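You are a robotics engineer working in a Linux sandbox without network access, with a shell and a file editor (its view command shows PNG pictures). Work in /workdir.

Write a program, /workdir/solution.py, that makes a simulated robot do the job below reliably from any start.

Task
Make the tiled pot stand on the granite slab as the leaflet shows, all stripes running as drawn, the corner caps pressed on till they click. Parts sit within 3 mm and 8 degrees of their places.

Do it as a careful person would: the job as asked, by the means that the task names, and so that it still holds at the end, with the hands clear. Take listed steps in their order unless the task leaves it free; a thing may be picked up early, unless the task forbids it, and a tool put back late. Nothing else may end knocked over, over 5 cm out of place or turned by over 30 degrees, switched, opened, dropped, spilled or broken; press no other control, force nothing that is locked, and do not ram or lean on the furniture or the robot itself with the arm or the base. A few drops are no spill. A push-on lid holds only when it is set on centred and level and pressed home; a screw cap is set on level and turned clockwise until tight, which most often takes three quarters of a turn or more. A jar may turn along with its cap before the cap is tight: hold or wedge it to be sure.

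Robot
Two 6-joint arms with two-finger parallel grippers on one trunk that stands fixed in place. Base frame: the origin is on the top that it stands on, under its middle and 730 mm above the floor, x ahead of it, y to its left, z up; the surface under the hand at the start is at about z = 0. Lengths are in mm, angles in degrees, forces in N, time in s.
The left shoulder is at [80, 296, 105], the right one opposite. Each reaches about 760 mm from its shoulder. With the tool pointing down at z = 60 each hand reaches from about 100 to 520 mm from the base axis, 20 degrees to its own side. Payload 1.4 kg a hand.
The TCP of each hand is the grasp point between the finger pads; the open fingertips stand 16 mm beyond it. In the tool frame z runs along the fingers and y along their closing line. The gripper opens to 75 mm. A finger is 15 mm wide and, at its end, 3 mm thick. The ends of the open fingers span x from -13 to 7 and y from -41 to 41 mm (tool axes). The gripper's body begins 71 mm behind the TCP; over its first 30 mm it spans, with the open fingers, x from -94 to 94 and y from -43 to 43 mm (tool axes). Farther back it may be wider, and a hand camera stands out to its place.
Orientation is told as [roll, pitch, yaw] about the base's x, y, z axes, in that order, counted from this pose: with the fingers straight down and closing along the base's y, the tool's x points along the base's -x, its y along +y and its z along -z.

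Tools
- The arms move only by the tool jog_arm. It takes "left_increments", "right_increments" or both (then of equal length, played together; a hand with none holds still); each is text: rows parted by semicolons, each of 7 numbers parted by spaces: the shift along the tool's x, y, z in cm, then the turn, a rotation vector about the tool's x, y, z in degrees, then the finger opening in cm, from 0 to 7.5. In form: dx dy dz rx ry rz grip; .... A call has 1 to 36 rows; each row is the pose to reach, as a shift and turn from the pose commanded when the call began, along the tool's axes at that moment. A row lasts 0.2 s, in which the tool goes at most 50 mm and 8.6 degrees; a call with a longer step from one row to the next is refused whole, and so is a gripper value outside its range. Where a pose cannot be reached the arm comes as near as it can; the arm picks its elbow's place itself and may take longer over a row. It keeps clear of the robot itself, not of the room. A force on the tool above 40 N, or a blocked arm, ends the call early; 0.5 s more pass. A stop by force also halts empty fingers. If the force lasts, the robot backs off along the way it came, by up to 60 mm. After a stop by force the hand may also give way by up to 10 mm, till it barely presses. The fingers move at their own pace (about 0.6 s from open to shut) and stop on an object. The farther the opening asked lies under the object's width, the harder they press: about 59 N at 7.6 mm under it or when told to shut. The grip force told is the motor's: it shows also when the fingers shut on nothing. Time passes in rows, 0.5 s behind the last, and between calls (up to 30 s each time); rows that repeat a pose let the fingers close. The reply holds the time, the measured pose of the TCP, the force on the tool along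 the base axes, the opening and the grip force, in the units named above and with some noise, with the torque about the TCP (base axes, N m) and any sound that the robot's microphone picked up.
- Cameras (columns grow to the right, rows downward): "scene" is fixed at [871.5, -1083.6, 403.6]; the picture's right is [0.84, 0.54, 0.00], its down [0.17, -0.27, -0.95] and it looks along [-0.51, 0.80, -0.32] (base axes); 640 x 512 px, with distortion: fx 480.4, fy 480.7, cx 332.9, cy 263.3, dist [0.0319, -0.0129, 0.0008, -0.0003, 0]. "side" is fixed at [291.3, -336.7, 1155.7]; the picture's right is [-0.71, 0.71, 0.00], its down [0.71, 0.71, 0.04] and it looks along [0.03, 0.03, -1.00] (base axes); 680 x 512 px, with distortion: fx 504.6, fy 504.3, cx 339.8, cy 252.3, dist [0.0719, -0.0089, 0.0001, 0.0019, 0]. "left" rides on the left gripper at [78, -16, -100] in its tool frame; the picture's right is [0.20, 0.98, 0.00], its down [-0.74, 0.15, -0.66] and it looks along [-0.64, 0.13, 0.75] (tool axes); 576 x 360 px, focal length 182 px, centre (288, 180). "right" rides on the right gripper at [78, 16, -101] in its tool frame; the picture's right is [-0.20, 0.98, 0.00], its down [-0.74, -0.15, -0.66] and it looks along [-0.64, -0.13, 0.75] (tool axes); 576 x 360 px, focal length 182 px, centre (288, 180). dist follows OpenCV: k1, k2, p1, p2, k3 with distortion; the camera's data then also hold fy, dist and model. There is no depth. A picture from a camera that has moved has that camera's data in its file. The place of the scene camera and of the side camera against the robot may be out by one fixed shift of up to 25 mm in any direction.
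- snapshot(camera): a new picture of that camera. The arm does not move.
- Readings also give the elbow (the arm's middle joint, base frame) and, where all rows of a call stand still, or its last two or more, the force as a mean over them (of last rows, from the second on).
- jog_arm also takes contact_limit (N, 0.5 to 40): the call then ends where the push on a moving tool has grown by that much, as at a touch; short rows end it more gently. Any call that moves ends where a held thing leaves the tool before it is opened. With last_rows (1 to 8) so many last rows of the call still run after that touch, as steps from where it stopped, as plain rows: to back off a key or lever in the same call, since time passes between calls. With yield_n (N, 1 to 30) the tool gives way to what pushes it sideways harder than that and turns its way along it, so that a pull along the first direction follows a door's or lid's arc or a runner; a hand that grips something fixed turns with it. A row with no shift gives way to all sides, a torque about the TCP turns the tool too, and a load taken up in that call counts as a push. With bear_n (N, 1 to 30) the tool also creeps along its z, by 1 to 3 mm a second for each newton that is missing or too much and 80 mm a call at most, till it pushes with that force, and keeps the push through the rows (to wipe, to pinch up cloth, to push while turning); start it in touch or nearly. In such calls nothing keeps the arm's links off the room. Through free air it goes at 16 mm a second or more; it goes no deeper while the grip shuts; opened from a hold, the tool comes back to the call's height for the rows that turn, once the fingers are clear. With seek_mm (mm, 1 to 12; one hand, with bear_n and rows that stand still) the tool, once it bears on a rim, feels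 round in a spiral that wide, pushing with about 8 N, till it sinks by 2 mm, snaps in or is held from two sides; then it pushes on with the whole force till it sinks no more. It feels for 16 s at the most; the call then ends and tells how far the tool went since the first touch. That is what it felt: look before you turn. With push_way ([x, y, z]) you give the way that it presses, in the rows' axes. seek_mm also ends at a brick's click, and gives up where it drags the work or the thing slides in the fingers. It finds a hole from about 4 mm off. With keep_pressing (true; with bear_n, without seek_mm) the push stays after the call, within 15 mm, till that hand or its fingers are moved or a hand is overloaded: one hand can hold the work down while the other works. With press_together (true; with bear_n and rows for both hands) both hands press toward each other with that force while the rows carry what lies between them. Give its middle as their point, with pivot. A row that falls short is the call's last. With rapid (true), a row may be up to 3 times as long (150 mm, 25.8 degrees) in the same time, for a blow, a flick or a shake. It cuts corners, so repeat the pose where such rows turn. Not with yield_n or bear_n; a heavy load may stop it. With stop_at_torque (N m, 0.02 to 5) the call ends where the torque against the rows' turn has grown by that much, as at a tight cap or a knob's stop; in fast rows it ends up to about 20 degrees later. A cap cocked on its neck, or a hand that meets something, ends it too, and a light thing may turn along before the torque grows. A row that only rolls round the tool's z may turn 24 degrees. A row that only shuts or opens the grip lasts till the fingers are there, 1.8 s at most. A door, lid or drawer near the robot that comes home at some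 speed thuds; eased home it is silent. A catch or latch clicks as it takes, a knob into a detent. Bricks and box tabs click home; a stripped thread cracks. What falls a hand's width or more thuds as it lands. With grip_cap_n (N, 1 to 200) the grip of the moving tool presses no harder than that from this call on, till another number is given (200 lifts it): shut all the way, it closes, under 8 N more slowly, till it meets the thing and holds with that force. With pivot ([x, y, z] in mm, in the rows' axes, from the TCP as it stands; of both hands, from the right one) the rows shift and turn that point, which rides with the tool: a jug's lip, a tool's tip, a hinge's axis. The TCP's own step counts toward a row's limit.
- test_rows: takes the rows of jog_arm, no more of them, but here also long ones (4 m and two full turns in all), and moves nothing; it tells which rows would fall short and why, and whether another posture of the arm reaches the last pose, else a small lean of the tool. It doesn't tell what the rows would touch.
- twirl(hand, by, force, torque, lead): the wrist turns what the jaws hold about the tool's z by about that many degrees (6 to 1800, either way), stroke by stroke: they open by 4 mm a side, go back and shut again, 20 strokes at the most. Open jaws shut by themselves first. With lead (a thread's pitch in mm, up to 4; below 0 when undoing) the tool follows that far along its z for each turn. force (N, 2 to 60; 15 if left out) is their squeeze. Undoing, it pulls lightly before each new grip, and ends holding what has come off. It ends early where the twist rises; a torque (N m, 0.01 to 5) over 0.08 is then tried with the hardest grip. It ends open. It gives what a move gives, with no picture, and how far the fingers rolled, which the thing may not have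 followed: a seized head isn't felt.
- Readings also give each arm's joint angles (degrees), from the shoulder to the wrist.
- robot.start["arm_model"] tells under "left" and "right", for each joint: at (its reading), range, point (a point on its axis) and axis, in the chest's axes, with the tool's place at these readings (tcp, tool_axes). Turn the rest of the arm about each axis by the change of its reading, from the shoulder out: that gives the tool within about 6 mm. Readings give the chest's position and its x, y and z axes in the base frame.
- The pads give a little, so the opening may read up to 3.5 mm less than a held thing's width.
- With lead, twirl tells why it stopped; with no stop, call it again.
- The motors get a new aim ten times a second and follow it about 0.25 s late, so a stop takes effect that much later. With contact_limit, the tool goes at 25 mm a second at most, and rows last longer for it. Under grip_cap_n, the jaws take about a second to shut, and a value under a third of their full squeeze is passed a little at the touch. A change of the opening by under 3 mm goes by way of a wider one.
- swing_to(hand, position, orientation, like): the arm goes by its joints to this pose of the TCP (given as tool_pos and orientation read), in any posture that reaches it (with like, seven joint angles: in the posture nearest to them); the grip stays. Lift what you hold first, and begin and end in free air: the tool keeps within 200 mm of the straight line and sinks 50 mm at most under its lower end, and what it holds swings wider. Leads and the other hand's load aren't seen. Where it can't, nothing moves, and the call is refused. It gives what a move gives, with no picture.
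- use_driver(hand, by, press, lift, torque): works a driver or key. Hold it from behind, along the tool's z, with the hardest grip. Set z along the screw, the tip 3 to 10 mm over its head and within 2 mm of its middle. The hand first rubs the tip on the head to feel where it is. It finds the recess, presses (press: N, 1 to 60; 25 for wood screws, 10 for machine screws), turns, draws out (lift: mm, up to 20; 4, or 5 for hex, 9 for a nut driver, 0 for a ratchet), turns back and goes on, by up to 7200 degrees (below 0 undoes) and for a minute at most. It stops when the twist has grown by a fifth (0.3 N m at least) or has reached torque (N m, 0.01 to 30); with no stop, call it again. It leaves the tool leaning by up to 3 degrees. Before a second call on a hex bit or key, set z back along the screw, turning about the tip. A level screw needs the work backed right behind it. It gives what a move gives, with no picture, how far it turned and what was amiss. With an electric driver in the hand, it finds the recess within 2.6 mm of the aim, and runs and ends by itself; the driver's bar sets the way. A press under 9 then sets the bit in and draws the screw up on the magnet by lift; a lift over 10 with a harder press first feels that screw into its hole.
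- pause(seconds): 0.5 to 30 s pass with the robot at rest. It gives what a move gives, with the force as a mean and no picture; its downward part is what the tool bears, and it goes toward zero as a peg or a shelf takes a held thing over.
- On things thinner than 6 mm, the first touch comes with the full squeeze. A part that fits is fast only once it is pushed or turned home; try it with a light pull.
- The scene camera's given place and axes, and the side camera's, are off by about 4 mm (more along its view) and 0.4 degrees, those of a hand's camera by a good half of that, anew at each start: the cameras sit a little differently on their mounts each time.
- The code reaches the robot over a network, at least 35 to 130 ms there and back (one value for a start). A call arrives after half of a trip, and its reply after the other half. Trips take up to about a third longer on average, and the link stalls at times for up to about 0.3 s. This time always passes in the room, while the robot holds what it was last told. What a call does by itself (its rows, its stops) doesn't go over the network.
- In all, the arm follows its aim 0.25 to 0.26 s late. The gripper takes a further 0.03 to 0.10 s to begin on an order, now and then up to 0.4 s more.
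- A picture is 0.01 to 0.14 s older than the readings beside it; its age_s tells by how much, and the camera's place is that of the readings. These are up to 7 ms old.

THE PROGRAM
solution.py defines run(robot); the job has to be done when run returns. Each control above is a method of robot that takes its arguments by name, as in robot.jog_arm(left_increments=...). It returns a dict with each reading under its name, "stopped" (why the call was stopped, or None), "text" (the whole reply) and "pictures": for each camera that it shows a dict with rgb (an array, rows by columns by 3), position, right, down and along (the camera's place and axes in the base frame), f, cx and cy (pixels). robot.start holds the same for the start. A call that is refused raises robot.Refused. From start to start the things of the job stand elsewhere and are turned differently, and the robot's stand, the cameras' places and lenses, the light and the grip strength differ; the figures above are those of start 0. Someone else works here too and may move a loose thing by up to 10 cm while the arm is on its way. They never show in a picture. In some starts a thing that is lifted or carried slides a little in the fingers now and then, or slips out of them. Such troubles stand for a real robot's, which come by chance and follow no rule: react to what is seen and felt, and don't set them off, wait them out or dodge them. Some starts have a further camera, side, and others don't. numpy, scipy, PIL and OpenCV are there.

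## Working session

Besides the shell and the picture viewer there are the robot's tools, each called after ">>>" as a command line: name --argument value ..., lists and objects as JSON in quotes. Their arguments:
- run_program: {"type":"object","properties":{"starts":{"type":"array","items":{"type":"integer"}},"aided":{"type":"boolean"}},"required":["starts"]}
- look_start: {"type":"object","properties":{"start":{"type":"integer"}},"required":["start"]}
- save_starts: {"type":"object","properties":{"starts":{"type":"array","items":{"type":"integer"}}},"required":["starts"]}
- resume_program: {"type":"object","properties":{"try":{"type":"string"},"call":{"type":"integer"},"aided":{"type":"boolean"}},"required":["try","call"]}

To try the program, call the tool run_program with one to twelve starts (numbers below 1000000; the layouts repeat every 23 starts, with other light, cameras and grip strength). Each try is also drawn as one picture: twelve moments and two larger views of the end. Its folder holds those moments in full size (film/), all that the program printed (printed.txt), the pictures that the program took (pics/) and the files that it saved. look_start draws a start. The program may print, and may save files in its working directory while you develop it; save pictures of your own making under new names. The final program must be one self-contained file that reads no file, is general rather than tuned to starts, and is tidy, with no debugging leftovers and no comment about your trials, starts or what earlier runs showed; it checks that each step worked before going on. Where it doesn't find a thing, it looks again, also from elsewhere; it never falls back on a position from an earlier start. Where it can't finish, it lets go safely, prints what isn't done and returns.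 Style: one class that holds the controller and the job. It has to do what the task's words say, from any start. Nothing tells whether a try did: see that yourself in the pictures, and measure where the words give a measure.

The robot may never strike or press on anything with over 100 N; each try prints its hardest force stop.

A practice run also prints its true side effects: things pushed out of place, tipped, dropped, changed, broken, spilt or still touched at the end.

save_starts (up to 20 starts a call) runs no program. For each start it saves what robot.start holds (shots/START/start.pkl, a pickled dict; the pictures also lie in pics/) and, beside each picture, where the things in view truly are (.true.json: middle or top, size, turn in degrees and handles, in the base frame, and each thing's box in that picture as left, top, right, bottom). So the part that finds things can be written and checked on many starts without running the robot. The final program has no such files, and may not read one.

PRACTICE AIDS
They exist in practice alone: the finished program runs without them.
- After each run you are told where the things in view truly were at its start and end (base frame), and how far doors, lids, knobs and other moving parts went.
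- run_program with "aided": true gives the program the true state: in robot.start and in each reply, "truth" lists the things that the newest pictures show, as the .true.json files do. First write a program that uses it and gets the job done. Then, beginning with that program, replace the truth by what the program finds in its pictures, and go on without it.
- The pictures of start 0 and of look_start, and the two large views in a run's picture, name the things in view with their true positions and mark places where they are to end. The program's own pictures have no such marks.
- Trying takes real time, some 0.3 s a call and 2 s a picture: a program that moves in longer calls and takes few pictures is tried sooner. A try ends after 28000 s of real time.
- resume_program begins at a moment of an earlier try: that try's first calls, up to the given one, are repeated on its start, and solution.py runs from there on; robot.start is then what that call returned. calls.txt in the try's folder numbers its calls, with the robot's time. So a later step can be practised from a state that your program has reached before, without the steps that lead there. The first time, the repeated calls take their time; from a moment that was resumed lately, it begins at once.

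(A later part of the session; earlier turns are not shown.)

```bash
cd /workdir/dev; ./build.sh; cat src/g_work.py src/h_run.py
```

```text
2431 ../solution.py

    # ------------------------------------------------------------------------ measuring
    def sight_part(self, view, part, slack):
        """Measures a known part anew in a close view; tells whether it still lies about there."""
        if part.rough:
            return self.sight_inlaid(view, part, slack)
        kind, raised = part.kind, self.is_raised(part)
        rocking = (3, 3, 3) if raised else (2, 0.4, 0.4)
        spread = (slack, slack, *rocking, 0.01 if kind == "cap" else slack)
        guess = part.pose if raised else levelled(part.pose, 0)
        found = fit_part(view, kind, guess, spread, (slack + 2, 4, 2.5, 1.5))
        debug("part", part.kind, to_vector(inverse(part.pose) @ found.pose), "z", float(found.pose[2, 3]), float(found.share), float(found.likeness))  #dbg
        if raised and kind == "cap" and found.pose[2, 3] < SLAB_TOP:     # too small to tell by size
            found.pose = levelled(along_ray(view, found.pose, SLAB_TOP))
        double = raised and self.is_placed(view, found)
        if not found.outlined or found.likeness < (0.5 if found.share > 0.8 else 0.7) or double:
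            found = None if raised else self.find_near(view, part)
        if found is None:
            self.drop(part)
            self.doubt(part.pose)
            self.note_parts(view, 300, kind if raised else None)
            return False
        moved = length((found.pose - part.pose)[:2, 3])
        found.pose = max(found.pose @ symmetries(kind), key=lambda pose: pose[:3, 0] @ guess[:3, 0])
        part.pose, part.sharpness, part.upright = found.pose, found.sharpness, found.upright
        return moved < 25

    def find_near(self, view, part):
        """The part as a view shows it on the table some way from its known place, or None."""
        span = 100 + int(1.2 * HALF[part.kind][0])
        found = self.glimpses(view, part.kind, levelled(part.pose, 0), span,
                              [known for known in self.parts if known is not part])
        debug("near", [(one.pose[:2, 3], one.upright, float(one.share)) for one in found])  #dbg
        return min(found, key=lambda one: length((one.pose - part.pose)[:2, 3]), default=None)

    def sight_held(self, view):
        """How the part lies in the tool's frame; it may have slid or swung between the pads."""
        held = view.arm.held
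        if held.rough:
            return held.pose
        tight = (2.5, 0.5, 0.7, 0.3, 0.4, 0.5) if held.kind == "strip" else (2.5, 1, 1, 0.4, 1, 0.8)
        firm, free = (fit_part(view, held.kind, view.tool @ held.pose, spread, reaches,
                               pivot=inverse(held.pose) @ shift(z=TIP - 3))
                      for spread, reaches in ((tight, (5, 3, 2, 1.5)),
                                              ((6, 1, 3, 0.6, 7, 0.8), (10, 7, 4, 2.5, 1.5))))
        debug("held", to_vector(inverse(view.tool) @ firm.pose @ inverse(held.pose)), float(firm.share), to_vector(inverse(view.tool) @ free.pose @ inverse(held.pose)), float(free.share), float(firm.likeness))  #dbg
        poor, gain = {"cap": (0.45, 0.35), "strip": (0.6, 0.25)}.get(held.kind, (1, 0.12))
        if firm.share < poor and free.share > firm.share + gain:
            held.pose = inverse(view.tool) @ free.pose
            return held.pose
        return inverse(view.tool) @ firm.pose

    def sight_slab(self, view, guess, slack):
        """Gives a view the slab's pose as it has it, wherever it may have been moved, if it can."""
        fit = fit_slab(view, guess, self.placed, (slack, slack, 1 + slack / 3, 0.4, 0.4, slack / 3),
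                       (slack + 1, 3, 2, 1.5))
        debug("slab", to_vector(inverse(guess) @ view.camera @ fit.pose), fit.count, float(fit.share), getattr(fit, "groups", 0))  #dbg
        if not fit.sound:
            other = find_slab(view, self.placed, heading(guess) + np.arange(-36, 37, 6), 60)
            debug("slab sought", other and (to_vector(inverse(guess) @ view.camera @ other.pose), other.count, other.share, other.groups))  #dbg
            if other is not None and other.count >= fit.count and (
                    other.sound or length((view.camera @ other.pose - guess)[:2, 3]) < 25):
                fit = other
            elif fit.share < 0.7 or fit.count < 50:
                return False
        view.slab = view.camera @ fit.pose
        self.slab = levelled(view.slab, 0)
        return True

    def sight_inlaid(self, view, part, slack):
        """Measures a part on the slab anew by the slab itself; tells whether that is in view."""
        place = inverse(self.slab) @ part.pose
        if not self.sight_slab(view, self.slab, slack):
            return False
        part.pose = view.slab @ place
        return True

    def overlook_slab(self, arm, tries=5):
        """Yields views that show the slab from above, each from elsewhere."""
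        points = carry(self.slab, np.array([(x, y, SLAB_TOP) for x in (-100, 0, 100)
                                            for y in (-100, 0, 100)]))
        sharp = sharpness(arm, self.lookouts, points)
        worth = (sharp > 0).mean(axis=1) ** 2 * np.minimum(sharp, 0.8).mean(axis=1)
        for _ in range(tries):
            view = self.visit(arm, worth)
            if view is None:
                return
            worth *= np.minimum(length((self.lookouts - view.q) / UNLIKE) / 1.5, 1)
            if self.sight_slab(view, self.slab, 6):
                yield view

    def overlook_rims(self):
        """Yields views that face what may lean on each of the slab's rims."""
        for side in range(0, 360, 90):
            slope = self.slab @ spin(2, side) @ shift(SLAB_HALF, z=SLAB_TOP) @ spin(1, 50)
            points, worths = carry(slope, np.outer((-100, 0, 100), (0, 1, 0))), []
            for arm in self.arms:
                eyes = (inverse(slope) @ tool_pose(arm, self.lookouts) @ arm.mount)[:, :3, 3]
                sharp = np.minimum(sharpness(arm, self.lookouts, points).min(axis=1), 0.7)
                worths.append(sharp * (eyes[:, 2] / length(eyes) - 0.4))
            index = int(np.argmax(np.max(worths, axis=1)))
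            view = self.visit(self.take_over(self.arms[index]), worths[index])
            if view is not None and self.sight_slab(view, self.slab, 6):
                yield view

    # ------------------------------------------------------------------------ fetching
    def approach(self, arm, part, hold, sight):
        """Brings the tool above its hold on a part and looks; tells whether the part is there."""
        there = self.travel(arm, hovering(arm, part.pose @ hold)) and sight(self.look(arm), part, 6)
        if not there:
            self.failed_picks.append((arm, part.pose @ hold))
        return there

    def pick(self, arm, part, grasp):
        """Takes a loose part up, once the fingers are seen to stand right beside it."""
        self.take_over(arm)
        size, q = width(part.kind), joints_for(arm, part.pose @ grasp)
        self.rise(arm, CARRY_HEIGHT - 6, 8)
        arm.grip = next((size + extra for extra in (20, 13)
                         if self.elbow_room(arm, q, size + extra, part) > 5), size + 7)
        if not self.approach(arm, part, grasp, self.sight_part) or part.upright:
            return
        if self.elbow_room(arm, joints_for(arm, part.pose @ grasp), size + 7, part) < -1.5:
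            debug("no room")  #dbg
            return
        trim = np.zeros(3)
        for leeway in (1, 1.2, 1.5, 2, 0):
            if not leeway or not self.descend(arm, shift(*trim) @ part.pose @ grasp, 16):
                self.failed_picks.append((arm, part.pose @ grasp))
                return
            view = self.look(arm)
            if not self.sight_part(view, part, 3) or part.upright:
                return
            miss = ((view.tool - part.pose @ grasp) @ (0, 0, TIP, 1))[:3]
            debug("pick miss", miss, arm.force)  #dbg
            stopped = self.is_raised(part) and arm.force[2] > 3.5 and 0 < miss[2] < 3.5
            if length(miss[:2]) < 3 * leeway and (abs(miss[2] + 0.5) < 1.3 * leeway or stopped):
                break
            trim = np.clip(trim - 0.4 * (miss + (0, 0, 0.5)), -3, 3)
        self.take(arm, part, grasp)

    def take(self, arm, part, grasp):
        """Shuts the fingers and lifts the part, if the opening shows that they have it."""
        size = width(part.kind)
        least, most = (THICKNESS, size + 2) if part.rough else (size, size)
        self.set_grip(arm, least - 8)
        debug("closed", arm.opening)  #dbg
        if not least - 3.5 < arm.opening < most + 1.5:
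            self.failed_picks.append((arm, part.pose @ grasp))
            self.set_grip(arm, max(size, arm.opening) + 10)
            if part.rough:
                self.lose(part)
            return
        self.drop(part)
        self.footing.append(part.pose[:2, 3])
        self.fetches = 0
        off = to_vector(inverse(tool_pose(arm, arm.q)) @ part.pose @ grasp)
        off[1::2] = 0                                  # the pads centre and square the part
        tries = 2 if not self.is_raised(part) else 1 if part.kind in TILES else 0
        arm.held = Record(kind=part.kind, pose=from_vector(off) @ inverse(grasp), tries=tries,
                          grasp=grasp, width=least, rough=part.rough)
        self.rise(arm)

    def press(self, arm, part, poke, push, move, sight):
        """Sets the shut fingertips on a part, bears down and slides them by move."""
        self.take_over(arm)
        self.rise(arm, CARRY_HEIGHT - 6, 8)
        arm.grip = 0.0
        before = part.pose
        if (not self.approach(arm, part, inverse(before) @ levelled(before) @ poke, sight)
                or length((part.pose - before)[:2, 3]) > 15):
            return False
        tool = levelled(part.pose) @ poke
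        if self.descend(arm, tool, 14, push) and np.any(move):
            self.play(arm, self.line(arm, shift(z=-push) @ tool, move, 3 + length(move) / 25))
        debug("pressed", arm.force, (inverse(tool) @ tool_pose(arm, arm.q))[:3, 3], (tool_pose(arm, arm.q) - tool)[:3, 3], move)  #dbg
        self.rise(arm)
        return True

    def shove(self, arm, part, poke, move):
        """Moves a part over the table with the shut fingertips and looks where it has gone."""
        debug("shove", part.kind, arm.name, part.pose[:2, 3], move, float(180 - lean(poke)), (poke @ shift(z=TIP))[:3, 3])  #dbg
        tool = levelled(part.pose) @ poke
        if self.press(arm, part, poke, 3, move, self.sight_part):
            self.failed_picks.append((arm, tool))
            if self.is_raised(part):
                return self.lose(part)
            part.pose = shift(*move * (1 - RUN_UP / length(move))) @ levelled(part.pose, 0)
            self.rise(arm, 80)
            self.sight_part(self.look(arm), part, 6)

    def prod(self, part, push, move=(0, 0, 0)):
        """Presses a part on the slab with whichever arm is best placed."""
        costs = [self.poke_costs(arm, part, move=move) + 3 * (arm is not self.active)
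                 for arm in self.arms]
        which, index = np.unravel_index(np.argmin(costs), np.shape(costs))
        if np.isfinite(np.min(costs)):
            self.press(self.arms[which], part, pokes()[0][index], push, move, self.sight_inlaid)

    def fetch(self, kind):
        """One step toward holding a part of this kind; one that defies the fingers is moved."""
        pick, shove = self.choose_pick(kind), None
        self.fetches += 1
        if pick is None or self.fetches % 4 == 0:
            shove = self.choose_shove(self.loose(kind) if pick is None else [pick[1]])
        if shove is not None:
            self.fetches = 0
            self.shove(*shove)
        elif pick is not None:
            self.pick(*pick)
        else:
            self.fetches = 0
            self.search(kind)

    # ------------------------------------------------------------------------ placing
    def release(self, arm, pose, inserted=False):
        """Lets go of a part that is to stand at this pose."""
        kind, arm.held = arm.held.kind, None
        tool = tool_pose(arm, arm.q)  #dbg
        self.set_grip(arm, width(kind) + 8, ease=True)
        debug("opened", arm.opening, (tool_pose(arm, arm.q) - tool)[:3, 3])  #dbg
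        self.rise(arm)
        self.parts.append(loose_part(kind, pose, inserted=inserted))

    def sightings(self, arm, place):
        """Brings the held part over a place; yields (view, its pose, its goal) at each look."""
        slab = self.slab
        hover = shift(z=CARRY_HEIGHT - SLAB_TOP) @ slab @ place @ inverse(arm.held.pose)
        if not self.travel(arm, joints_for(arm, hover)):
            return
        for slack in (6,) + (2,) * 9:
            if arm.held is None:
                return
            view = self.look(arm)
            seen = view.tool @ self.sight_held(view)
            if not self.sight_slab(view, slab, slack):
                next(self.overlook_slab(arm), None)
                return
            slab = view.slab
            debug("MISS", arm.held.kind, slack, to_vector(inverse(slab @ place) @ seen), arm.force)  #dbg
            if length((seen - slab @ place)[:2, 3]) > 20:
                return
            yield view, seen, slab @ place

    def is_hemmed_in(self, held, place):
        """Whether fingers that opened with the part at this place would meet its neighbours."""
        fingers = carry(place @ inverse(held.pose), finger_skin(width(held.kind) + 8))
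        return any(box_distance(fingers, part.pose, half_size(part.kind)).min() < 1
                   for part in self.placed)

    def let_in(self, arm, place):
        """Lets a tile slip into its field from just above it, with the fingertips over the joints.

        Fingers that opened inside a joint would lever a strip off its pins.
        """
        half = HALF[arm.held.kind][0]
        tips = np.array([(x, y, TIP) for x in (TIP_BACK, TIP_FRONT) for y in (-half, half)])
        for count, (view, seen, goal) in enumerate(self.sightings(arm, place)):
            off = to_vector(inverse(goal) @ seen)
            skew = np.abs(off[:2]).max() + half * abs(np.radians(off[5]))
            gap = carry(inverse(goal) @ view.tool, tips)[:, 2].min() - THICKNESS
            debug("let in", float(skew), float(gap))  #dbg
            if skew < 0.85 + 0.15 * count and 0.6 < gap < 4:
                return self.release(arm, self.slab @ place, inserted=True)
            grasp = inverse(seen) @ view.tool
            lift = THICKNESS + 2 - carry(grasp, tips)[:, 2].min()
            self.descend(arm, goal @ shift(z=lift) @ grasp, 9)

    def has_entered(self, view, kind, seen, goal, misses):
        """Whether the held part, seen at this pose, is down over its pins or between its ribs."""
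        off = to_vector(inverse(goal) @ seen)
        aside, height = length(off[:2]), off[2]
        if kind == "cap":                 # too small for its distance to be told by its size
            aside = min(aside, length((along_ray(view, seen, goal[2, 3] + 1) - goal)[:2, 3]))
            return self.clicks > self.count("cap") or height < 4.6 and aside < 2.8
        if kind == "strip":               # a fingertip may meet the rib before the strip is down
            perched = height + DOWEL * abs(np.radians(off[4])) < 6.3 and aside < 2.3
        else:
            perched = misses > 0 and height < 7 and aside < 1.5
        return perched or height < 4.6 and aside < 2.8

    def insert(self, arm, place):
        """Lines the held part up over its place, lowers it and lets go only once it has gone in."""
        kind = arm.held.kind
        barrier = RIDGE if kind in TILES else PIN_TOP - SLAB_TOP
        stage, bias, misses, blocked = "carried", np.eye(4), 0, 0
        for view, seen, goal in self.sightings(arm, place):
            seen = view.tool @ bias @ inverse(view.tool) @ seen
            *aside, height = (inverse(goal) @ seen)[:3, 3]
            if stage == "pressed":
                if self.has_entered(view, kind, seen, goal, misses):
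                    return self.release(arm, self.slab @ place, inserted=True)
                misses, blocked = misses + 1, blocked + (height > barrier + 5.5)
                if kind == "cap" and 4.6 <= height < 11:
                    true = along_ray(view, seen, goal[2, 3] + barrier)     # it rests on the stud
                    if length((true - seen)[:3, 3]) < 4:
                        bias = inverse(view.tool) @ true @ inverse(seen) @ view.tool @ bias
                        seen = true
            if blocked > 1 or misses > 3:
                return
            tool = goal @ inverse(seen) @ view.tool
            if stage == "pressed" and kind == "cap" and misses == 2 and 4.6 <= height < 11:
                down = -inverse(tool)[:3, 2]
                self.play(arm, np.array([arm.q] * 3), bear_n=6, seek_mm=3, push_way=down.tolist())
            elif stage == "lined up" and length(aside) < 4:
                self.descend(arm, tool, barrier + 10, push=4)
                stage = "pressed"
            else:
                self.descend(arm, shift(z=barrier + 4) @ tool, 9)
                stage = "lined up"

    def touch_down(self, arm, spot):
        """Lowers the held part on a spot of the table that proves free; tells whether it has."""
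        debug("spot", spot[:2, 3])  #dbg
        tool = spot @ arm.held.grasp
        if not self.travel(arm, joints_for(arm, shift(z=34) @ tool)) or arm.held is None:
            self.seen[length(self.ground - spot[:3, 3]) < 45] = 0
            return False
        self.note_parts(self.look(arm), 250)
        if self.table_room(arm.held.kind, spot[None])[0] < 5:
            return False
        self.descend(arm, tool, 16, push=5)
        return arm.held is not None

    def set_down(self, arm):
        """Puts the held part where it can be taken up with a better grasp."""
        spot = self.free_spot(arm, arm.held.kind, [arm.held.grasp])
        if spot is None:
            raise RuntimeError(f"there is no room to set the {NAMES[arm.held.kind]} down")
        if self.touch_down(arm, spot):
            self.release(arm, levelled(tool_pose(arm, arm.q) @ arm.held.pose, 0))

    def right_cap(self, arm):
        """Sets down a cap that may have tumbled, and rolls it on till it stands upright."""
        def swing(start, end, height):
            holds = rolling_holds(np.linspace(start, end, 30), height + 6)
            self.follow(arm, np.vstack([arm.command, joints_for(arm, spot @ holds)]))
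            self.descend(arm, spot @ rolling_holds(end, height), 6)

        grasp, size = arm.held.grasp, width("cap")
        arm.held.grasp = grasp = spin(2, np.degrees(np.arctan2(grasp[0, 1], grasp[1, 1]))) @ grasp
        spot = self.free_spot(arm, "cap", [grasp, *rolling_holds((-SWING, SWING), ROLL_LOW)])
        if spot is None:
            return self.set_down(arm)
        if not self.touch_down(arm, spot):
            return
        for tilt in (np.degrees(np.arcsin(grasp[0, 2])), SWING, SWING):
            self.set_grip(arm, size + 10, ease=True)
            swing(tilt, -SWING, ROLL_LOW)
            spot, tumbled = cap_from_above(self.look(arm), spot)
            if not tumbled:
                break
            debug("TURN OVER", float(tilt))  #dbg
            self.descend(arm, spot @ rolling_holds(-SWING, ROLL_LOW), 6)
            self.set_grip(arm, size - 8)
            debug("regrip", arm.opening, arm.force)  #dbg
            if arm.held is not None:
                swing(-SWING, SWING, ROLL_HIGH)
            if arm.held is None:
                return
        self.release(arm, spot)

    def deliver(self, arm):
        """Takes the held part to the slab, or to the table if it is no good there as it is held."""
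        costs, places = self.slot_costs(arm, arm.held.kind, inverse(arm.held.pose)[None])
        if not np.isfinite(costs[0]) or not arm.held.tries:
            doubtful = arm.held.kind == "cap" and arm.held.tries < 2
            return self.right_cap(arm) if doubtful else self.set_down(arm)
        slot, place = places[0]
        arm.held.tries -= 1
        slot.failures += 1
        if slot.kind in TILES and self.is_hemmed_in(arm.held, place):
            self.let_in(arm, place)
        else:
            self.insert(arm, place)

    # ------------------------------------------------------------------------ checking
    def judge(self, view, kind, place, inserted=False):
        """The part that a view shows near a place, and whether it is seated there.

        A cap or strip that rests on its pins fits the picture only well beside its place.  A strip
        that was seen going down over its pins need only be there still.
        """
        goal = view.slab @ place
        others = [part for part in self.on_slab() if length((part.pose - goal)[:2, 3]) > 10]
        free = (2, 2, 2.5, 3, 3, 0.01 if kind == "cap" else 2)
        home = {"cap": (2, 2, 0.7, 0.5, 0.5, 0.01), "strip": (1.5, 1.5, 0.5, 0.3, 0.3, 0.5)}
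        reaches = (6, 4, 2.5, 1.5) if kind == "cap" else (4, 2.5, 1.5)
        found = fit_part(view, kind, goal, home.get(kind, free), reaches, others)
        off = to_vector(inverse(goal) @ found.pose)
        if kind == "cap":
            found.seated = found.share > 0.78 and found.likeness > 0.6 and length(off[:2]) < 2
        elif kind == "strip":
            found.seated = (inserted and redness(view, goal) > 0.03
                            or found.share > 0.7 and found.likeness > 0.4 and length(off[:2]) < 2.5)
        else:
            found.seated = (found.share > 0.5 and found.likeness > 0.6
                            and length(off[:2]) < 1.8 and off[2] < 2 and length(off[3:]) < 3)
        debug("JUDGE", kind, off, float(found.share), float(found.likeness), found.seated)  #dbg
        if not found.seated:
            found = fit_part(view, kind, goal, free, (6, 4, 2.5, 1.5), others)
            found.seated = False
            debug("judge free", kind, to_vector(inverse(goal) @ found.pose), float(found.share), float(found.likeness))  #dbg
        found.seen = found.seated or found.share > 0.5 and found.likeness > 0.6
        return found

    def at_slot(self, kind):
        """A (loose part, free slot, place) where such a part lies nearly right, or None."""
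        for part, slot in itertools.product(self.loose(kind), self.slots):
            for place in slot.pose @ symmetries(kind) if slot.kind == kind else ():
                off = to_vector(inverse(self.slab @ place) @ part.pose)
                if length(off[:2]) < 7 and abs(off[5]) < 11 and part.nudges < 4:
                    return part, slot, place
        return None

    def views_of(self, pose):
        """Yields views of a place on the slab, the nearest first."""
        if length((tool_pose(self.active, self.active.q) - pose)[:2, 3]) < 60:
            view = self.look(self.active)
            if self.sight_slab(view, self.slab, 3):
                yield view
        yield from self.overlook_slab(self.take_over(self.nearest_arm()), 3)

    def fill(self, slot, place):
        """Takes a slot as done."""
        self.slots = [other for other in self.slots if other is not slot]
        self.placed.append(Record(kind=slot.kind, slot=slot, pose=place))
        seated = self.on_slab()[-1]
        self.parts = [part for part in self.parts
                      if part.kind != slot.kind or length((part.pose - seated.pose)[:2, 3]) > 9]

    def seat(self, part, slot, place):
        """Checks a part at its place; presses a doubtful strip home, rubs a tile off a rib."""
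        part.nudges += 1
        astray = None
        for view in self.views_of(part.pose):
            found = self.judge(view, part.kind, place, part.inserted and part.nudges > 1)
            clicked = part.kind == "cap" and self.clicks > self.count("cap")
            if found.seated or clicked and found.seen:
                self.drop(part)
                return self.fill(slot, place)
            if part.kind == "strip" and part.inserted and part.nudges == 1:
                part.pose = self.slab @ place
                return self.prod(part, 10)
            if found.seen and part.kind in TILES:
                part.pose = self.slab @ inverse(view.slab) @ found.pose
                way = part.pose[:2, 2] * 20 + (self.slab @ place - part.pose)[:2, 3]
                return self.prod(part, 6, np.r_[(9 + 2 * part.nudges) * way / length(way), 0])
            astray = found if found.seen else astray
        if astray is None:
            self.lose(part)
        else:
            part.pose, part.nudges = astray.pose, 4

    def count(self, kind):
        """How many parts of a kind are in their places."""
        return sum(part.kind == kind for part in self.placed)

    def nearest_arm(self):
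        return min(self.arms, key=lambda arm: length((arm.base - self.slab)[:2, 3]))

    def click_caps(self):
        """Presses the placed caps, the latest first, till there has been a click for each."""
        caps = [part for part in self.on_slab() if part.kind == "cap"]
        for push, cap in itertools.product((16, 30), caps[::-1]):
            if self.clicks < len(caps):
                self.prod(cap, push)

    def recover(self, kind):
        """Looks for a part that has left the fingers."""
        def nearby():
            return sum(length((part.pose - place)[:2, 3]) < 150 for part in self.loose(kind))

        place, self.lost = levelled(self.lost, 0), None
        known, by_slab = nearby(), self.slab_gap(place[None, :3, 3])[0] < 100
        self.doubt(place)
        self.rise(self.active, 70)
        self.set_grip(self.active, OPEN)
        self.note_parts(self.look(self.active), 300, kind if by_slab else None)
        if by_slab and nearby() <= known:
            self.search_slab(kind)

    def inspect(self):
        """Looks the work over from several sides and reopens the places that are not right."""
        suspects = [part for part in self.placed if part.kind != "cap" or self.clicks < 4]
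        for view in self.overlook_slab(self.take_over(self.nearest_arm()), 4):
            suspects = [part for part in suspects
                        if not self.judge(view, part.kind, part.pose).seated]
            if not suspects:
                return
        for part in suspects:
            debug("SUSPECT", part.kind, part.pose[:2, 3])  #dbg
            self.placed = [other for other in self.placed if other is not part]
            self.slots.append(part.slot)
            if part.kind == "strip":                   # it may stand askew on its pins
                self.prod(loose_part(part.kind, self.slab @ part.pose), 10)
            self.parts.append(loose_part(part.kind, self.slab @ part.pose, inserted=True))

    # ------------------------------------------------------------------------ the whole job
    def step(self, kind):
        """Does the next thing toward filling a place of this kind."""
        keep(self, _DBG.n)  #dbg
        nearly = self.at_slot(kind)
        if self.active.held is not None:
            self.deliver(self.active)
        elif self.lost is not None:
            self.recover(kind)
        elif nearly is not None:
            caps = self.count("cap")
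            self.seat(*nearly)
            if self.count("cap") > caps:
                self.click_caps()
        else:
            self.fetch(kind)

    def assemble(self):
        """Fills the places in the leaflet's order; stops at a step that cannot be finished."""
        for kind in STEPS:
            patience = 0
            while any(slot.kind == kind for slot in self.slots):
                left = len(self.slots)
                self.step(kind)
                patience = 0 if len(self.slots) < left else patience + 1
                if patience > PATIENCE:
                    raise RuntimeError(f"one {NAMES[kind]} could not be found or put in its place")
            self.click_caps()

    def work(self):
        """Does the whole job; whatever happens, it ends with empty hands and tells what is left."""
        try:
            self.survey()
            for _ in range(3):
                self.assemble()
                self.inspect()
                if not self.slots:
                    break
        except Exception as error:
            print("Stopped:", error)
            debug(_tb.format_exc())  #dbg
        for kind in STEPS:
            missing = sum(slot.kind == kind for slot in self.slots)
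            if missing:
                print(f"Not done: {missing} x {NAMES[kind]} not in place")
        if self.clicks < self.count("cap"):
            print("Not done: a corner cap was not heard to click")
        self.withdraw()

    def withdraw(self):
        """Puts down what is held, at worst right where the hand is, and takes the hands away."""
        arm = self.active
        for _ in range(3):
            if arm.held is not None:
                with suppress(RuntimeError):
                    self.set_down(arm)
        if arm.held is not None:
            tool = tool_pose(arm, arm.q)
            down = self.line(arm, tool, (0, 0, -self.lowest(arm, arm.q)), 4)
            self.play(arm, down, contact_limit=12)
            if arm.held is not None:
                self.release(arm, tool_pose(arm, arm.q) @ arm.held.pose)
        if self.leaflet is not None:
            for arm in self.arms:
                self.park(arm)


def run(robot):
    PotStandBuilder(robot).work()
```

```bash
cd /workdir/dev; cat src/e_look.py; cat harness.py
```

```text
    # ------------------------------------------------------------------------ looking
    def look(self, arm):
        """A view from this arm's hand camera."""
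        picture = self.robot.snapshot(camera=arm.name)["pictures"][arm.name]
        told = shift(*picture["position"])
        axes = np.transpose([picture[axis] for axis in ("right", "down", "along")])
        told[:3, :3] = Rotation.from_matrix(axes).as_matrix()
        arm.q = solve_joints(arm.side, inverse(shoulder(arm.side)) @ told
                             @ inverse(camera_mount(arm.side)))
        view = Record(arm=arm, q=arm.q.copy(), other_q=self.other(arm).q.copy(),
                      held=arm.held, opening=arm.opening, image=picture["rgb"])
        view.call = _DBG.n  #dbg
        self.situate(view)
        return view

    def situate(self, view):
        """Works out from the arm's model where a picture was taken, and the table's shade."""
        view.tool = tool_pose(view.arm, view.q)
        view.camera = view.tool @ view.arm.mount
        view.clear = hand_mask(view.arm.mount, view.opening)
        top, valid = top_view(view, below(view, 0), 8.0, 280)
        colours = top[valid] if valid.any() else view.image[view.clear > 0]
        grey = colours.mean(axis=1)
        dark = colours[grey <= np.percentile(grey, 60)]
        view.table = float(np.median(dark.mean(axis=1)))
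        view.tint = dark.mean(axis=0) / dark.mean()

    def in_sight(self, view, points):
        """Which points a view shows, past the arms, the mast and the leaflet."""
        eye = view.camera[:3, 3]
        seen = sample(view.clear, project(carry(inverse(view.camera), points))) > 0.99
        own, own_sizes = arm_balls(view.arm, view.q)
        others, sizes = arm_balls(self.other(view.arm), view.other_q)
        gripper = len(BALLS[3])
        centres = np.vstack([own[:-gripper], others, TRUNK[:, :3]])
        radii = np.r_[own_sizes[:-gripper], sizes, TRUNK[:, 3]]
        seen &= (segment_distance(centres[:, None], eye, points) > radii[:, None] - 8).all(axis=0)
        if self.leaflet is not None:
            rays = eye + np.linspace(0.05, 1, 20)[:, None, None] * (points - eye)
            seen &= leaflet_distance(rays, self.leaflet).min(axis=0) > 0
        return seen

    def visit(self, arm, worth, margin=20):
        """Goes to the most worthwhile lookout that it can reach and takes a picture there."""
        order = np.argsort(-worth)[:150]
        order = order[worth[order] > 0]
        for index in order[self.clearance(arm, self.lookouts[order]) > margin][:12]:
            if self.travel(arm, self.lookouts[index], margin):
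                return self.look(arm)
        return None

    # ------------------------------------------------------------------------ calibrating
    def note_slab(self, view):
        """Takes a view of the bare slab as a measurement for the arm's model."""
        fit = find_slab(view)
        if fit is None or not fit.sound:
            return
        seen = view.camera @ fit.pose
        place = np.r_[seen[:2, 3], heading(seen)]
        self.slab_places = self.slab_places or [place]
        quarter = 90 * round((self.slab_places[-1][2] - place[2]) / 90)
        axes = np.kron(np.eye(2), spin(2, quarter)[:3, :3])
        spread = axes.T @ inverse(fit.information) @ axes
        spread += np.diag(np.square([0.8, 0.8, 0.8, 0.13, 0.13, 0.13]))
        sight = Record(q=view.q, pose=fit.pose @ spin(2, quarter), place=len(self.slab_places) - 1,
                       weight=inverse(np.linalg.cholesky(spread)))
        view.arm.sights.append(sight)
        misfit, places, models = self.misfit, self.slab_places, [arm.model for arm in self.arms]
        self.adjust_models()
        if self.misfit > misfit + 22:                  # the slab has been moved
            debug("slab moved", self.misfit - misfit)  #dbg
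            self.slab_places = places + [place + (0, 0, quarter)]
            sight.place += 1
            for arm, model in zip(self.arms, models):
                set_model(arm, model)
            self.adjust_models()

    def adjust_models(self):
        """Fits both arms' models and the slab's places to all views of the slab."""
        def misses(arm, model, places):
            set_model(arm, model)
            found = [(model - MODEL) / MODEL_SPREAD]
            if arm.sights:
                q, poses, weights, index = (np.array([getattr(sight, key) for sight in arm.sights])
                                            for key in ("q", "pose", "weight", "place"))
                slabs = np.array([flat(*place) for place in places.reshape(-1, 3)])[index]
                miss = to_vector(inverse(tool_pose(arm, q) @ arm.mount @ poses) @ slabs)
                found += list(np.einsum("nij,nj->ni", weights, miss))
            return np.concatenate(found)

        def all_misses(values):
            *models, places = np.split(values, (len(MODEL), 2 * len(MODEL)))
            return np.concatenate([misses(arm, model, places)
                                   for arm, model in zip(self.arms, models)])

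        values = np.concatenate([arm.model for arm in self.arms] + self.slab_places)
        for _ in range(2):
            miss = all_misses(values)
            slope = np.transpose([(all_misses(values + step) - miss) / 0.01
                                  for step in 0.01 * np.eye(len(values))])
            change = np.zeros(len(values))
            for _ in range(6):
                weighted = slope.T / np.sqrt(1 + ((miss + slope @ change) / 2) ** 2)
                change = -np.linalg.solve(weighted @ slope + 1e-6 * np.eye(len(values)),
                                          weighted @ miss)
            values = values + change
        self.misfit = np.sum(8 * (np.sqrt(1 + (all_misses(values) / 2) ** 2) - 1))
        self.slab_places = list(values[2 * len(MODEL):].reshape(-1, 3))
        self.slab = flat(*self.slab_places[-1])
        debug("models", len(self.arms[0].sights), len(self.arms[1].sights), float(self.misfit))  #dbg

    def fit_fingers(self, arm, views):
        """Finds where the camera truly sits from the dark fingers in its pictures."""
        image = np.percentile([view.image for view in views], 88, axis=0).astype(np.float32)
        still = Record(image=image, clear=np.ones(PICTURE, np.float32))
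        fit = fit_pose(still, inverse(camera_mount(arm.side)), finger_edges(views[-1].opening),
                       (5, 5, 5, 0.01, 0.01, 0.01), (10, 8, 5, 3, 2))
        debug("fingers", fit.share, (inverse(fit.pose) - camera_mount(arm.side))[:3, 3])  #dbg
        if fit.share > 0.6:
            arm.finger_mount = inverse(fit.pose)
            set_model(arm, arm.model)

    def fold(self, arm):
        """Draws an arm in and up where it stands, then turns it inward."""
        corners = [arm.command, np.r_[arm.command[0], FOLDED[1:5], arm.command[5]],
                   np.r_[FOLDED[:5], -110]]
        self.follow(arm, from_polar(between(to_polar(np.array(corners)))))

    def look_round(self):
        """The first pictures, from folded postures that need no knowledge of the room."""
        views = []
        for arm in self.arms:
            self.fold(arm)
            self.settle(arm)
        for azimuth in (35, 15, 50):
            for arm in self.arms:
                for roll in (-110, -55, 0, 55, 110):
                    self.follow(arm, between([arm.command, np.r_[azimuth, FOLDED[1:5], roll]]))
                    views.append(self.look(arm))
                self.fit_fingers(arm, views[-5:])
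                for view in views[-5:]:
                    self.situate(view)
                    self.note_slab(view)
            if self.slab is not None:
                for view in views:
                    self.situate(view)
                self.leaflet = find_leaflet(views, self.slab, 0.3)
                if self.leaflet is not None:
                    return views
        raise RuntimeError("the slab or the leaflet is not to be seen")

    def park(self, arm):
        """Takes an arm up out of the other's way; tells whether it is there."""
        return length(arm.command - PARKED) < 1 or self.travel(arm, PARKED)

    def take_over(self, arm):
        """Makes way for an arm to work."""
        self.park(self.other(arm))
        self.active = arm
        return arm

    def calibrate(self, arm):
        """Views the slab from unlike postures, which shows how the arm truly stands."""
        points = carry(self.slab, np.array([(x, y, SLAB_TOP) for x in (-90, -30, 30, 90)
                                            for y in (-90, -30, 30, 90)]))
        views = []
        while len(views) < 14 and len(arm.sights) < 9 + (len(views) < 6) * 99:
            sharp = sharpness(arm, self.lookouts, points)
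            tried = [sight.q for sight in arm.sights] + [view.q for view in views] + [FOLDED]
            novelty = length((self.lookouts[:, None] - tried) / UNLIKE).min(axis=1)
            worth = (sharp > 0).mean(axis=1) ** 2 * np.minimum(sharp.mean(axis=1), 0.7) * novelty
            view = self.visit(arm, worth, 50 if len(arm.sights) < 3 else 35)
            if view is None:
                break
            views.append(view)
            self.note_slab(view)
        return views

    def survey(self):
        """Finds slab and leaflet, calibrates both arms and notes the parts seen meanwhile."""
        views = self.look_round()
        for arm in sorted(self.arms, key=lambda arm: -len(arm.sights)):
            views += self.calibrate(self.take_over(arm))
        for view in views:
            self.situate(view)
        leaflet = find_leaflet(views, self.slab, 0.5)
        self.leaflet = self.leaflet if leaflet is None else leaflet
        self.footing += [(self.leaflet @ shift(y=y))[:2, 3] for y in (-150, 150)]
        for view in views:
            self.note_parts(view)

    # ------------------------------------------------------------------------ finding parts
    def slab_gap(self, points):
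        return box_distance(points, self.slab, np.array([SLAB_HALF, SLAB_HALF, PIN_TOP / 2]))

    def on_slab(self):
        """The placed parts, in the world's frame."""
        return [Record(kind=part.kind, pose=self.slab @ part.pose) for part in self.placed]

    def is_raised(self, part):
        """Whether a loose part lies on the slab rather than on the table."""
        gap = self.slab_gap(carry(part.pose, outline(part.kind))).min()
        return part.pose[2, 3] > 3 and gap < 5 + lean(part.pose) / 4

    def is_placed(self, view, part):
        """Whether what a view shows as a loose part may just be one of the placed ones."""
        if part.kind == "strip":
            brown = [one for one in self.on_slab() if one.kind in ("strip", "centre")]
            return lines_up(view, part, brown)
        seen = along_ray(view, part.pose, SLAB_TOP)
        return any(length((one.pose - seen)[:2, 3]) < 9 or overlap(one, part)
                   for one in self.on_slab() if HALF[one.kind] == HALF[part.kind])

    def is_stray(self, view, part):
        """Whether what a view shows on the slab can truly be a loose part that rests there."""
        lying = [one for one in self.loose(part.kind) if not self.is_raised(one)]
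        return (part.sharpness > 0.55 and self.is_raised(part) and part.pose[2, 3] < 36
                and carry(part.pose, outline(part.kind))[:, 2].min() > -7
                and not self.is_placed(view, part) and not lines_up(view, part, lying))

    def is_off_slab(self, view, part):
        """Whether what a view shows as a part on the table is nothing that belongs to the slab."""
        inner = carry(levelled(part.pose, THICKNESS), 0.7 * outline(part.kind))
        return self.slab_gap(inner).min() > 0 and not self.is_placed(view, part)

    def inland(self, points):
        """How far points lie inside the area that is known to be table."""
        lying = [part.pose[:2, 3] for part in self.parts if part.sharpness > 0.4]
        return depth_in_hull(points, self.footing + lying + [self.slab[:2, 3]])

    def drop(self, part):
        self.parts = [known for known in self.parts if known is not part]

    def lose(self, part):
        """Gives up what is known of a part; it is looked for round its last place next."""
        self.drop(part)
        self.lost = part.pose

    def reach_to(self, points):
        """How far points lie from the nearer shoulder, as seen from above."""
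        return np.min([length(points[..., :2] - arm.base[:2, 3]) for arm in self.arms], axis=0)

    def is_plausible(self, view, part, share=0.6):
        """Whether a view can have shown that share of a part at its place, within reach."""
        corners = carry(part.pose, 0.7 * outline(part.kind) + (0, 0, THICKNESS))
        held = view.held and [Record(kind=view.held.kind, pose=view.tool @ view.held.pose)]
        return (self.in_sight(view, corners).mean() >= share
                and not (held and lines_up(view, part, held))
                and self.reach_to(corners).min() < FULL_REACH)

    def note(self, part):
        """Adds a part to the known ones, unless something has been seen there more sharply."""
        rivals = [known for known in self.parts if overlap(known, part)]
        if all(part.sharpness > min(0.85 * known.sharpness, 0.7) for known in rivals):
            self.parts = [known for known in self.parts if not overlap(known, part)] + [part]

    def note_parts(self, view, span=400, stray=None):
        """Adds the loose parts on the table, and those of the stray kind on the slab."""
        shown = self.in_sight(view, self.ground) & (
            np.abs(self.ground - view.camera[:3, 3])[:, :2].max(axis=1) < span - 60)
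        self.seen = np.maximum(self.seen, shown * sharpness(view.arm, view.q[None], self.ground)[0])
        for part in find_parts(view, below(view, 0), span):
            if self.is_off_slab(view, part) and self.is_plausible(view, part):
                self.note(part)
        if stray:
            for part in self.glimpses(view, stray, self.slab, 250, self.parts):
                self.note(part)
            for part in find_strays(view, self.slab, stray) if stray != "strip" else ():
                if self.is_stray(view, part) and self.is_plausible(view, part):
                    self.note(part)

    def glimpses(self, view, kind, plane, span, known):
        """The unknown parts of a kind that a view shows on the table, if only in part."""
        return [part for part in find_parts(view, plane, span, kind)
                if self.is_off_slab(view, part) and self.is_plausible(view, part, 0.2)
                and not any(overlap(part, other) for other in known)]

    def follow_up(self, view, kind):
        """Takes a second look, from elsewhere, at what a view shows only in part or from afar."""
        arm, postures = view.arm, self.lookouts
        for glimpse in self.glimpses(view, kind, below(view, 0), 520, self.parts)[:3]:
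            corners = carry(glimpse.pose, 1.3 * outline(kind) + (0, 0, THICKNESS))
            closer = self.visit(arm, sharpness(arm, postures, corners).min(axis=1))
            part = closer and self.find_near(closer, glimpse)
            debug("glimpse", kind, glimpse.pose[:2, 3], part and part.pose[:2, 3])  #dbg
            if part and length((part.pose - glimpse.pose)[:2, 3]) < 45:
                return self.note(part)

    def loose(self, kind):
        return [part for part in self.parts if part.kind == kind]

    def doubt(self, pose):
        """Marks the surroundings of a place as worth another look."""
        near = length(self.ground[:, :2] - pose[:2, 3]) < 140
        self.seen[near], self.interest[near] = 0, 5

    def search(self, kind):
        """Looks over what it has not yet seen well, till it knows one more such part."""
        weight = (self.interest * (leaflet_distance(self.ground, self.leaflet) > 5)
                  * (self.reach_to(self.ground) < FULL_REACH - 30))
        weight /= 1 + (length(self.ground - self.slab[:3, 3]) / 330) ** 4
        known, wanted = len(self.loose(kind)), 0.45
        for _ in range(14):
            cells = np.flatnonzero(weight * (wanted - self.seen) > 0.002)
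            if not len(cells):
                break
            sharp = [np.minimum(sharpness(arm, self.lookouts, self.ground[cells]), wanted)
                     for arm in self.arms]
            gains = [(np.maximum(one - np.maximum(self.seen[cells], 0.2), 0) @ weight[cells])
                     * (1.3 if arm is self.active else 1) for arm, one in zip(self.arms, sharp)]
            index = int(np.argmax([gain.max() for gain in gains]))
            arm = self.take_over(self.arms[index])
            view = self.visit(arm, gains[index])
            if view is None:
                weight[cells] *= np.where(sharp[index][gains[index].argmax()] > 0.2, 0.3, 1)
                continue
            self.note_parts(view)
            if len(self.loose(kind)) <= known:
                self.follow_up(view, kind)
            weight *= np.where(sharpness(arm, view.q[None], self.ground)[0] > 0.3, 0.4, 1)
            debug("search", kind, arm.name, float(gains[index].max()), len(self.parts))  #dbg
            if len(self.loose(kind)) > known:
                return
        self.seen = np.minimum(self.seen, 0.31)       # the next search begins afresh
        self.search_slab(kind)

    def search_slab(self, kind):
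        """Looks over the slab from several sides for a part that has fallen on it."""
        known, placed, views = len(self.loose(kind)), len(self.placed), []
        for view in itertools.chain(self.overlook_slab(self.take_over(self.nearest_arm()), 5),
                                    self.overlook_rims() if kind in TILES else ()):
            views.append(view)
            for slot in self.slots:
                if slot.kind == kind and slot.failures and self.judge(view, kind, slot.pose).seated:
                    self.fill(slot, slot.pose)
            self.note_parts(view, 300, kind)
            if len(self.loose(kind)) <= known and len(self.placed) == placed:
                self.follow_up(view, kind)
            debug("search slab", kind, len(self.parts))  #dbg
            if len(self.loose(kind)) > known or len(self.placed) > placed:
                return
        if kind == "strip" and len(views) > 2:
            lying = [Record(kind=kind, pose=inverse(self.slab) @ part.pose)
                     for part in self.loose(kind)]
            rod = find_rod(views, self.placed + lying)
            if rod is not None:
                part = loose_part(kind, self.slab @ shift(z=-1.5) @ rod)
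                part.rough = self.is_raised(part)
                self.parts.append(part)

# ======================= dev harness
import pickle as _pk, time as _time, traceback as _tb, os as _os
np.set_printoptions(precision=2, suppress=True, linewidth=200)
_DBG = Record(n=0, file=None, log=[], clock=0)
LIMIT = 2000; PATIENCE = 24
def debug(*a):
    line = f"[{_DBG.n}] " + " ".join(f"{x:.2f}" if isinstance(x, float) else str(x) for x in a)
    if _DBG.file: _DBG.file.write(line + "\n"); _DBG.file.flush()
    else: print(line)
class DevLimit(BaseException): pass
class Logged:
    def __init__(s, robot):
        s.r = robot; s.Refused = robot.Refused; s.start = robot.start; s.f = open('log.pk', 'wb')
        _DBG.file = open('debug.txt', 'w'); s.put('start', {}, robot.start)
    def put(s, n, k, r):
        if isinstance(r, dict):
            r = dict(r); r['pictures'] = {c: {a: (cv2.imencode('.png', b)[1] if a == 'rgb' else b) for a, b in p.items()} for c, p in r.get('pictures', {}).items()}
        _pk.dump((n, k, r), s.f); s.f.flush()
    def __getattr__(s, n):
        def f(**k):
            _DBG.n += 1
            try: r = getattr(s.r, n)(**k)
            except s.Refused as e:
                s.put(n, k, str(e)); debug('refused', n, str(e)[:200]); raise
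            s.put(n, k, r)
            if r.get('clock', 0) > LIMIT: raise DevLimit('dev limit')
            return r
        return f
def keep(job, name):
    if _DBG.file: _pk.dump({k: v for k, v in job.__dict__.items() if k != 'robot' and not callable(v)}, open(f'state_{name}.pk', 'wb'))
def upgrade(j):
    for k, v in dict(clicks=0, fetches=0, lost=None, interest=np.ones(2211), footing=list(FEET)).items(): j.__dict__.setdefault(k, v)
    for p in j.parts: p.__dict__.setdefault('nudges', 0); p.__dict__.setdefault("inserted", False); p.__dict__.setdefault("upright", False); p.__dict__.setdefault("rough", False)
    for a in j.arms:
        if a.held is not None:
            for k, v in dict(width=width(a.held.kind), rough=False, grasp=inverse(a.held.pose)).items(): a.held.__dict__.setdefault(k, v)
    j.lookouts = lookout_postures()
def restore(job, path):
    r = job.robot; job.__dict__.update(_pk.load(open(path, 'rb'))); job.robot = r; job.__dict__.pop('views', None); upgrade(job)
    if 'clock' in r.start: job.read(r.start)
    for a in job.arms: a.unsure = True
    job.survey = lambda: None
def main(job): job.work()
def run(robot):
    job = PotStandBuilder(Logged(robot)); t = _time.process_time()
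    try: main(job)
    except (Exception, DevLimit): print(_tb.format_exc()[-700:]); debug(_tb.format_exc())
    keep(job, 'end'); debug('cpu', _time.process_time() - t, 'rss', __import__('resource').getrusage(0).ru_maxrss // 1024)
```

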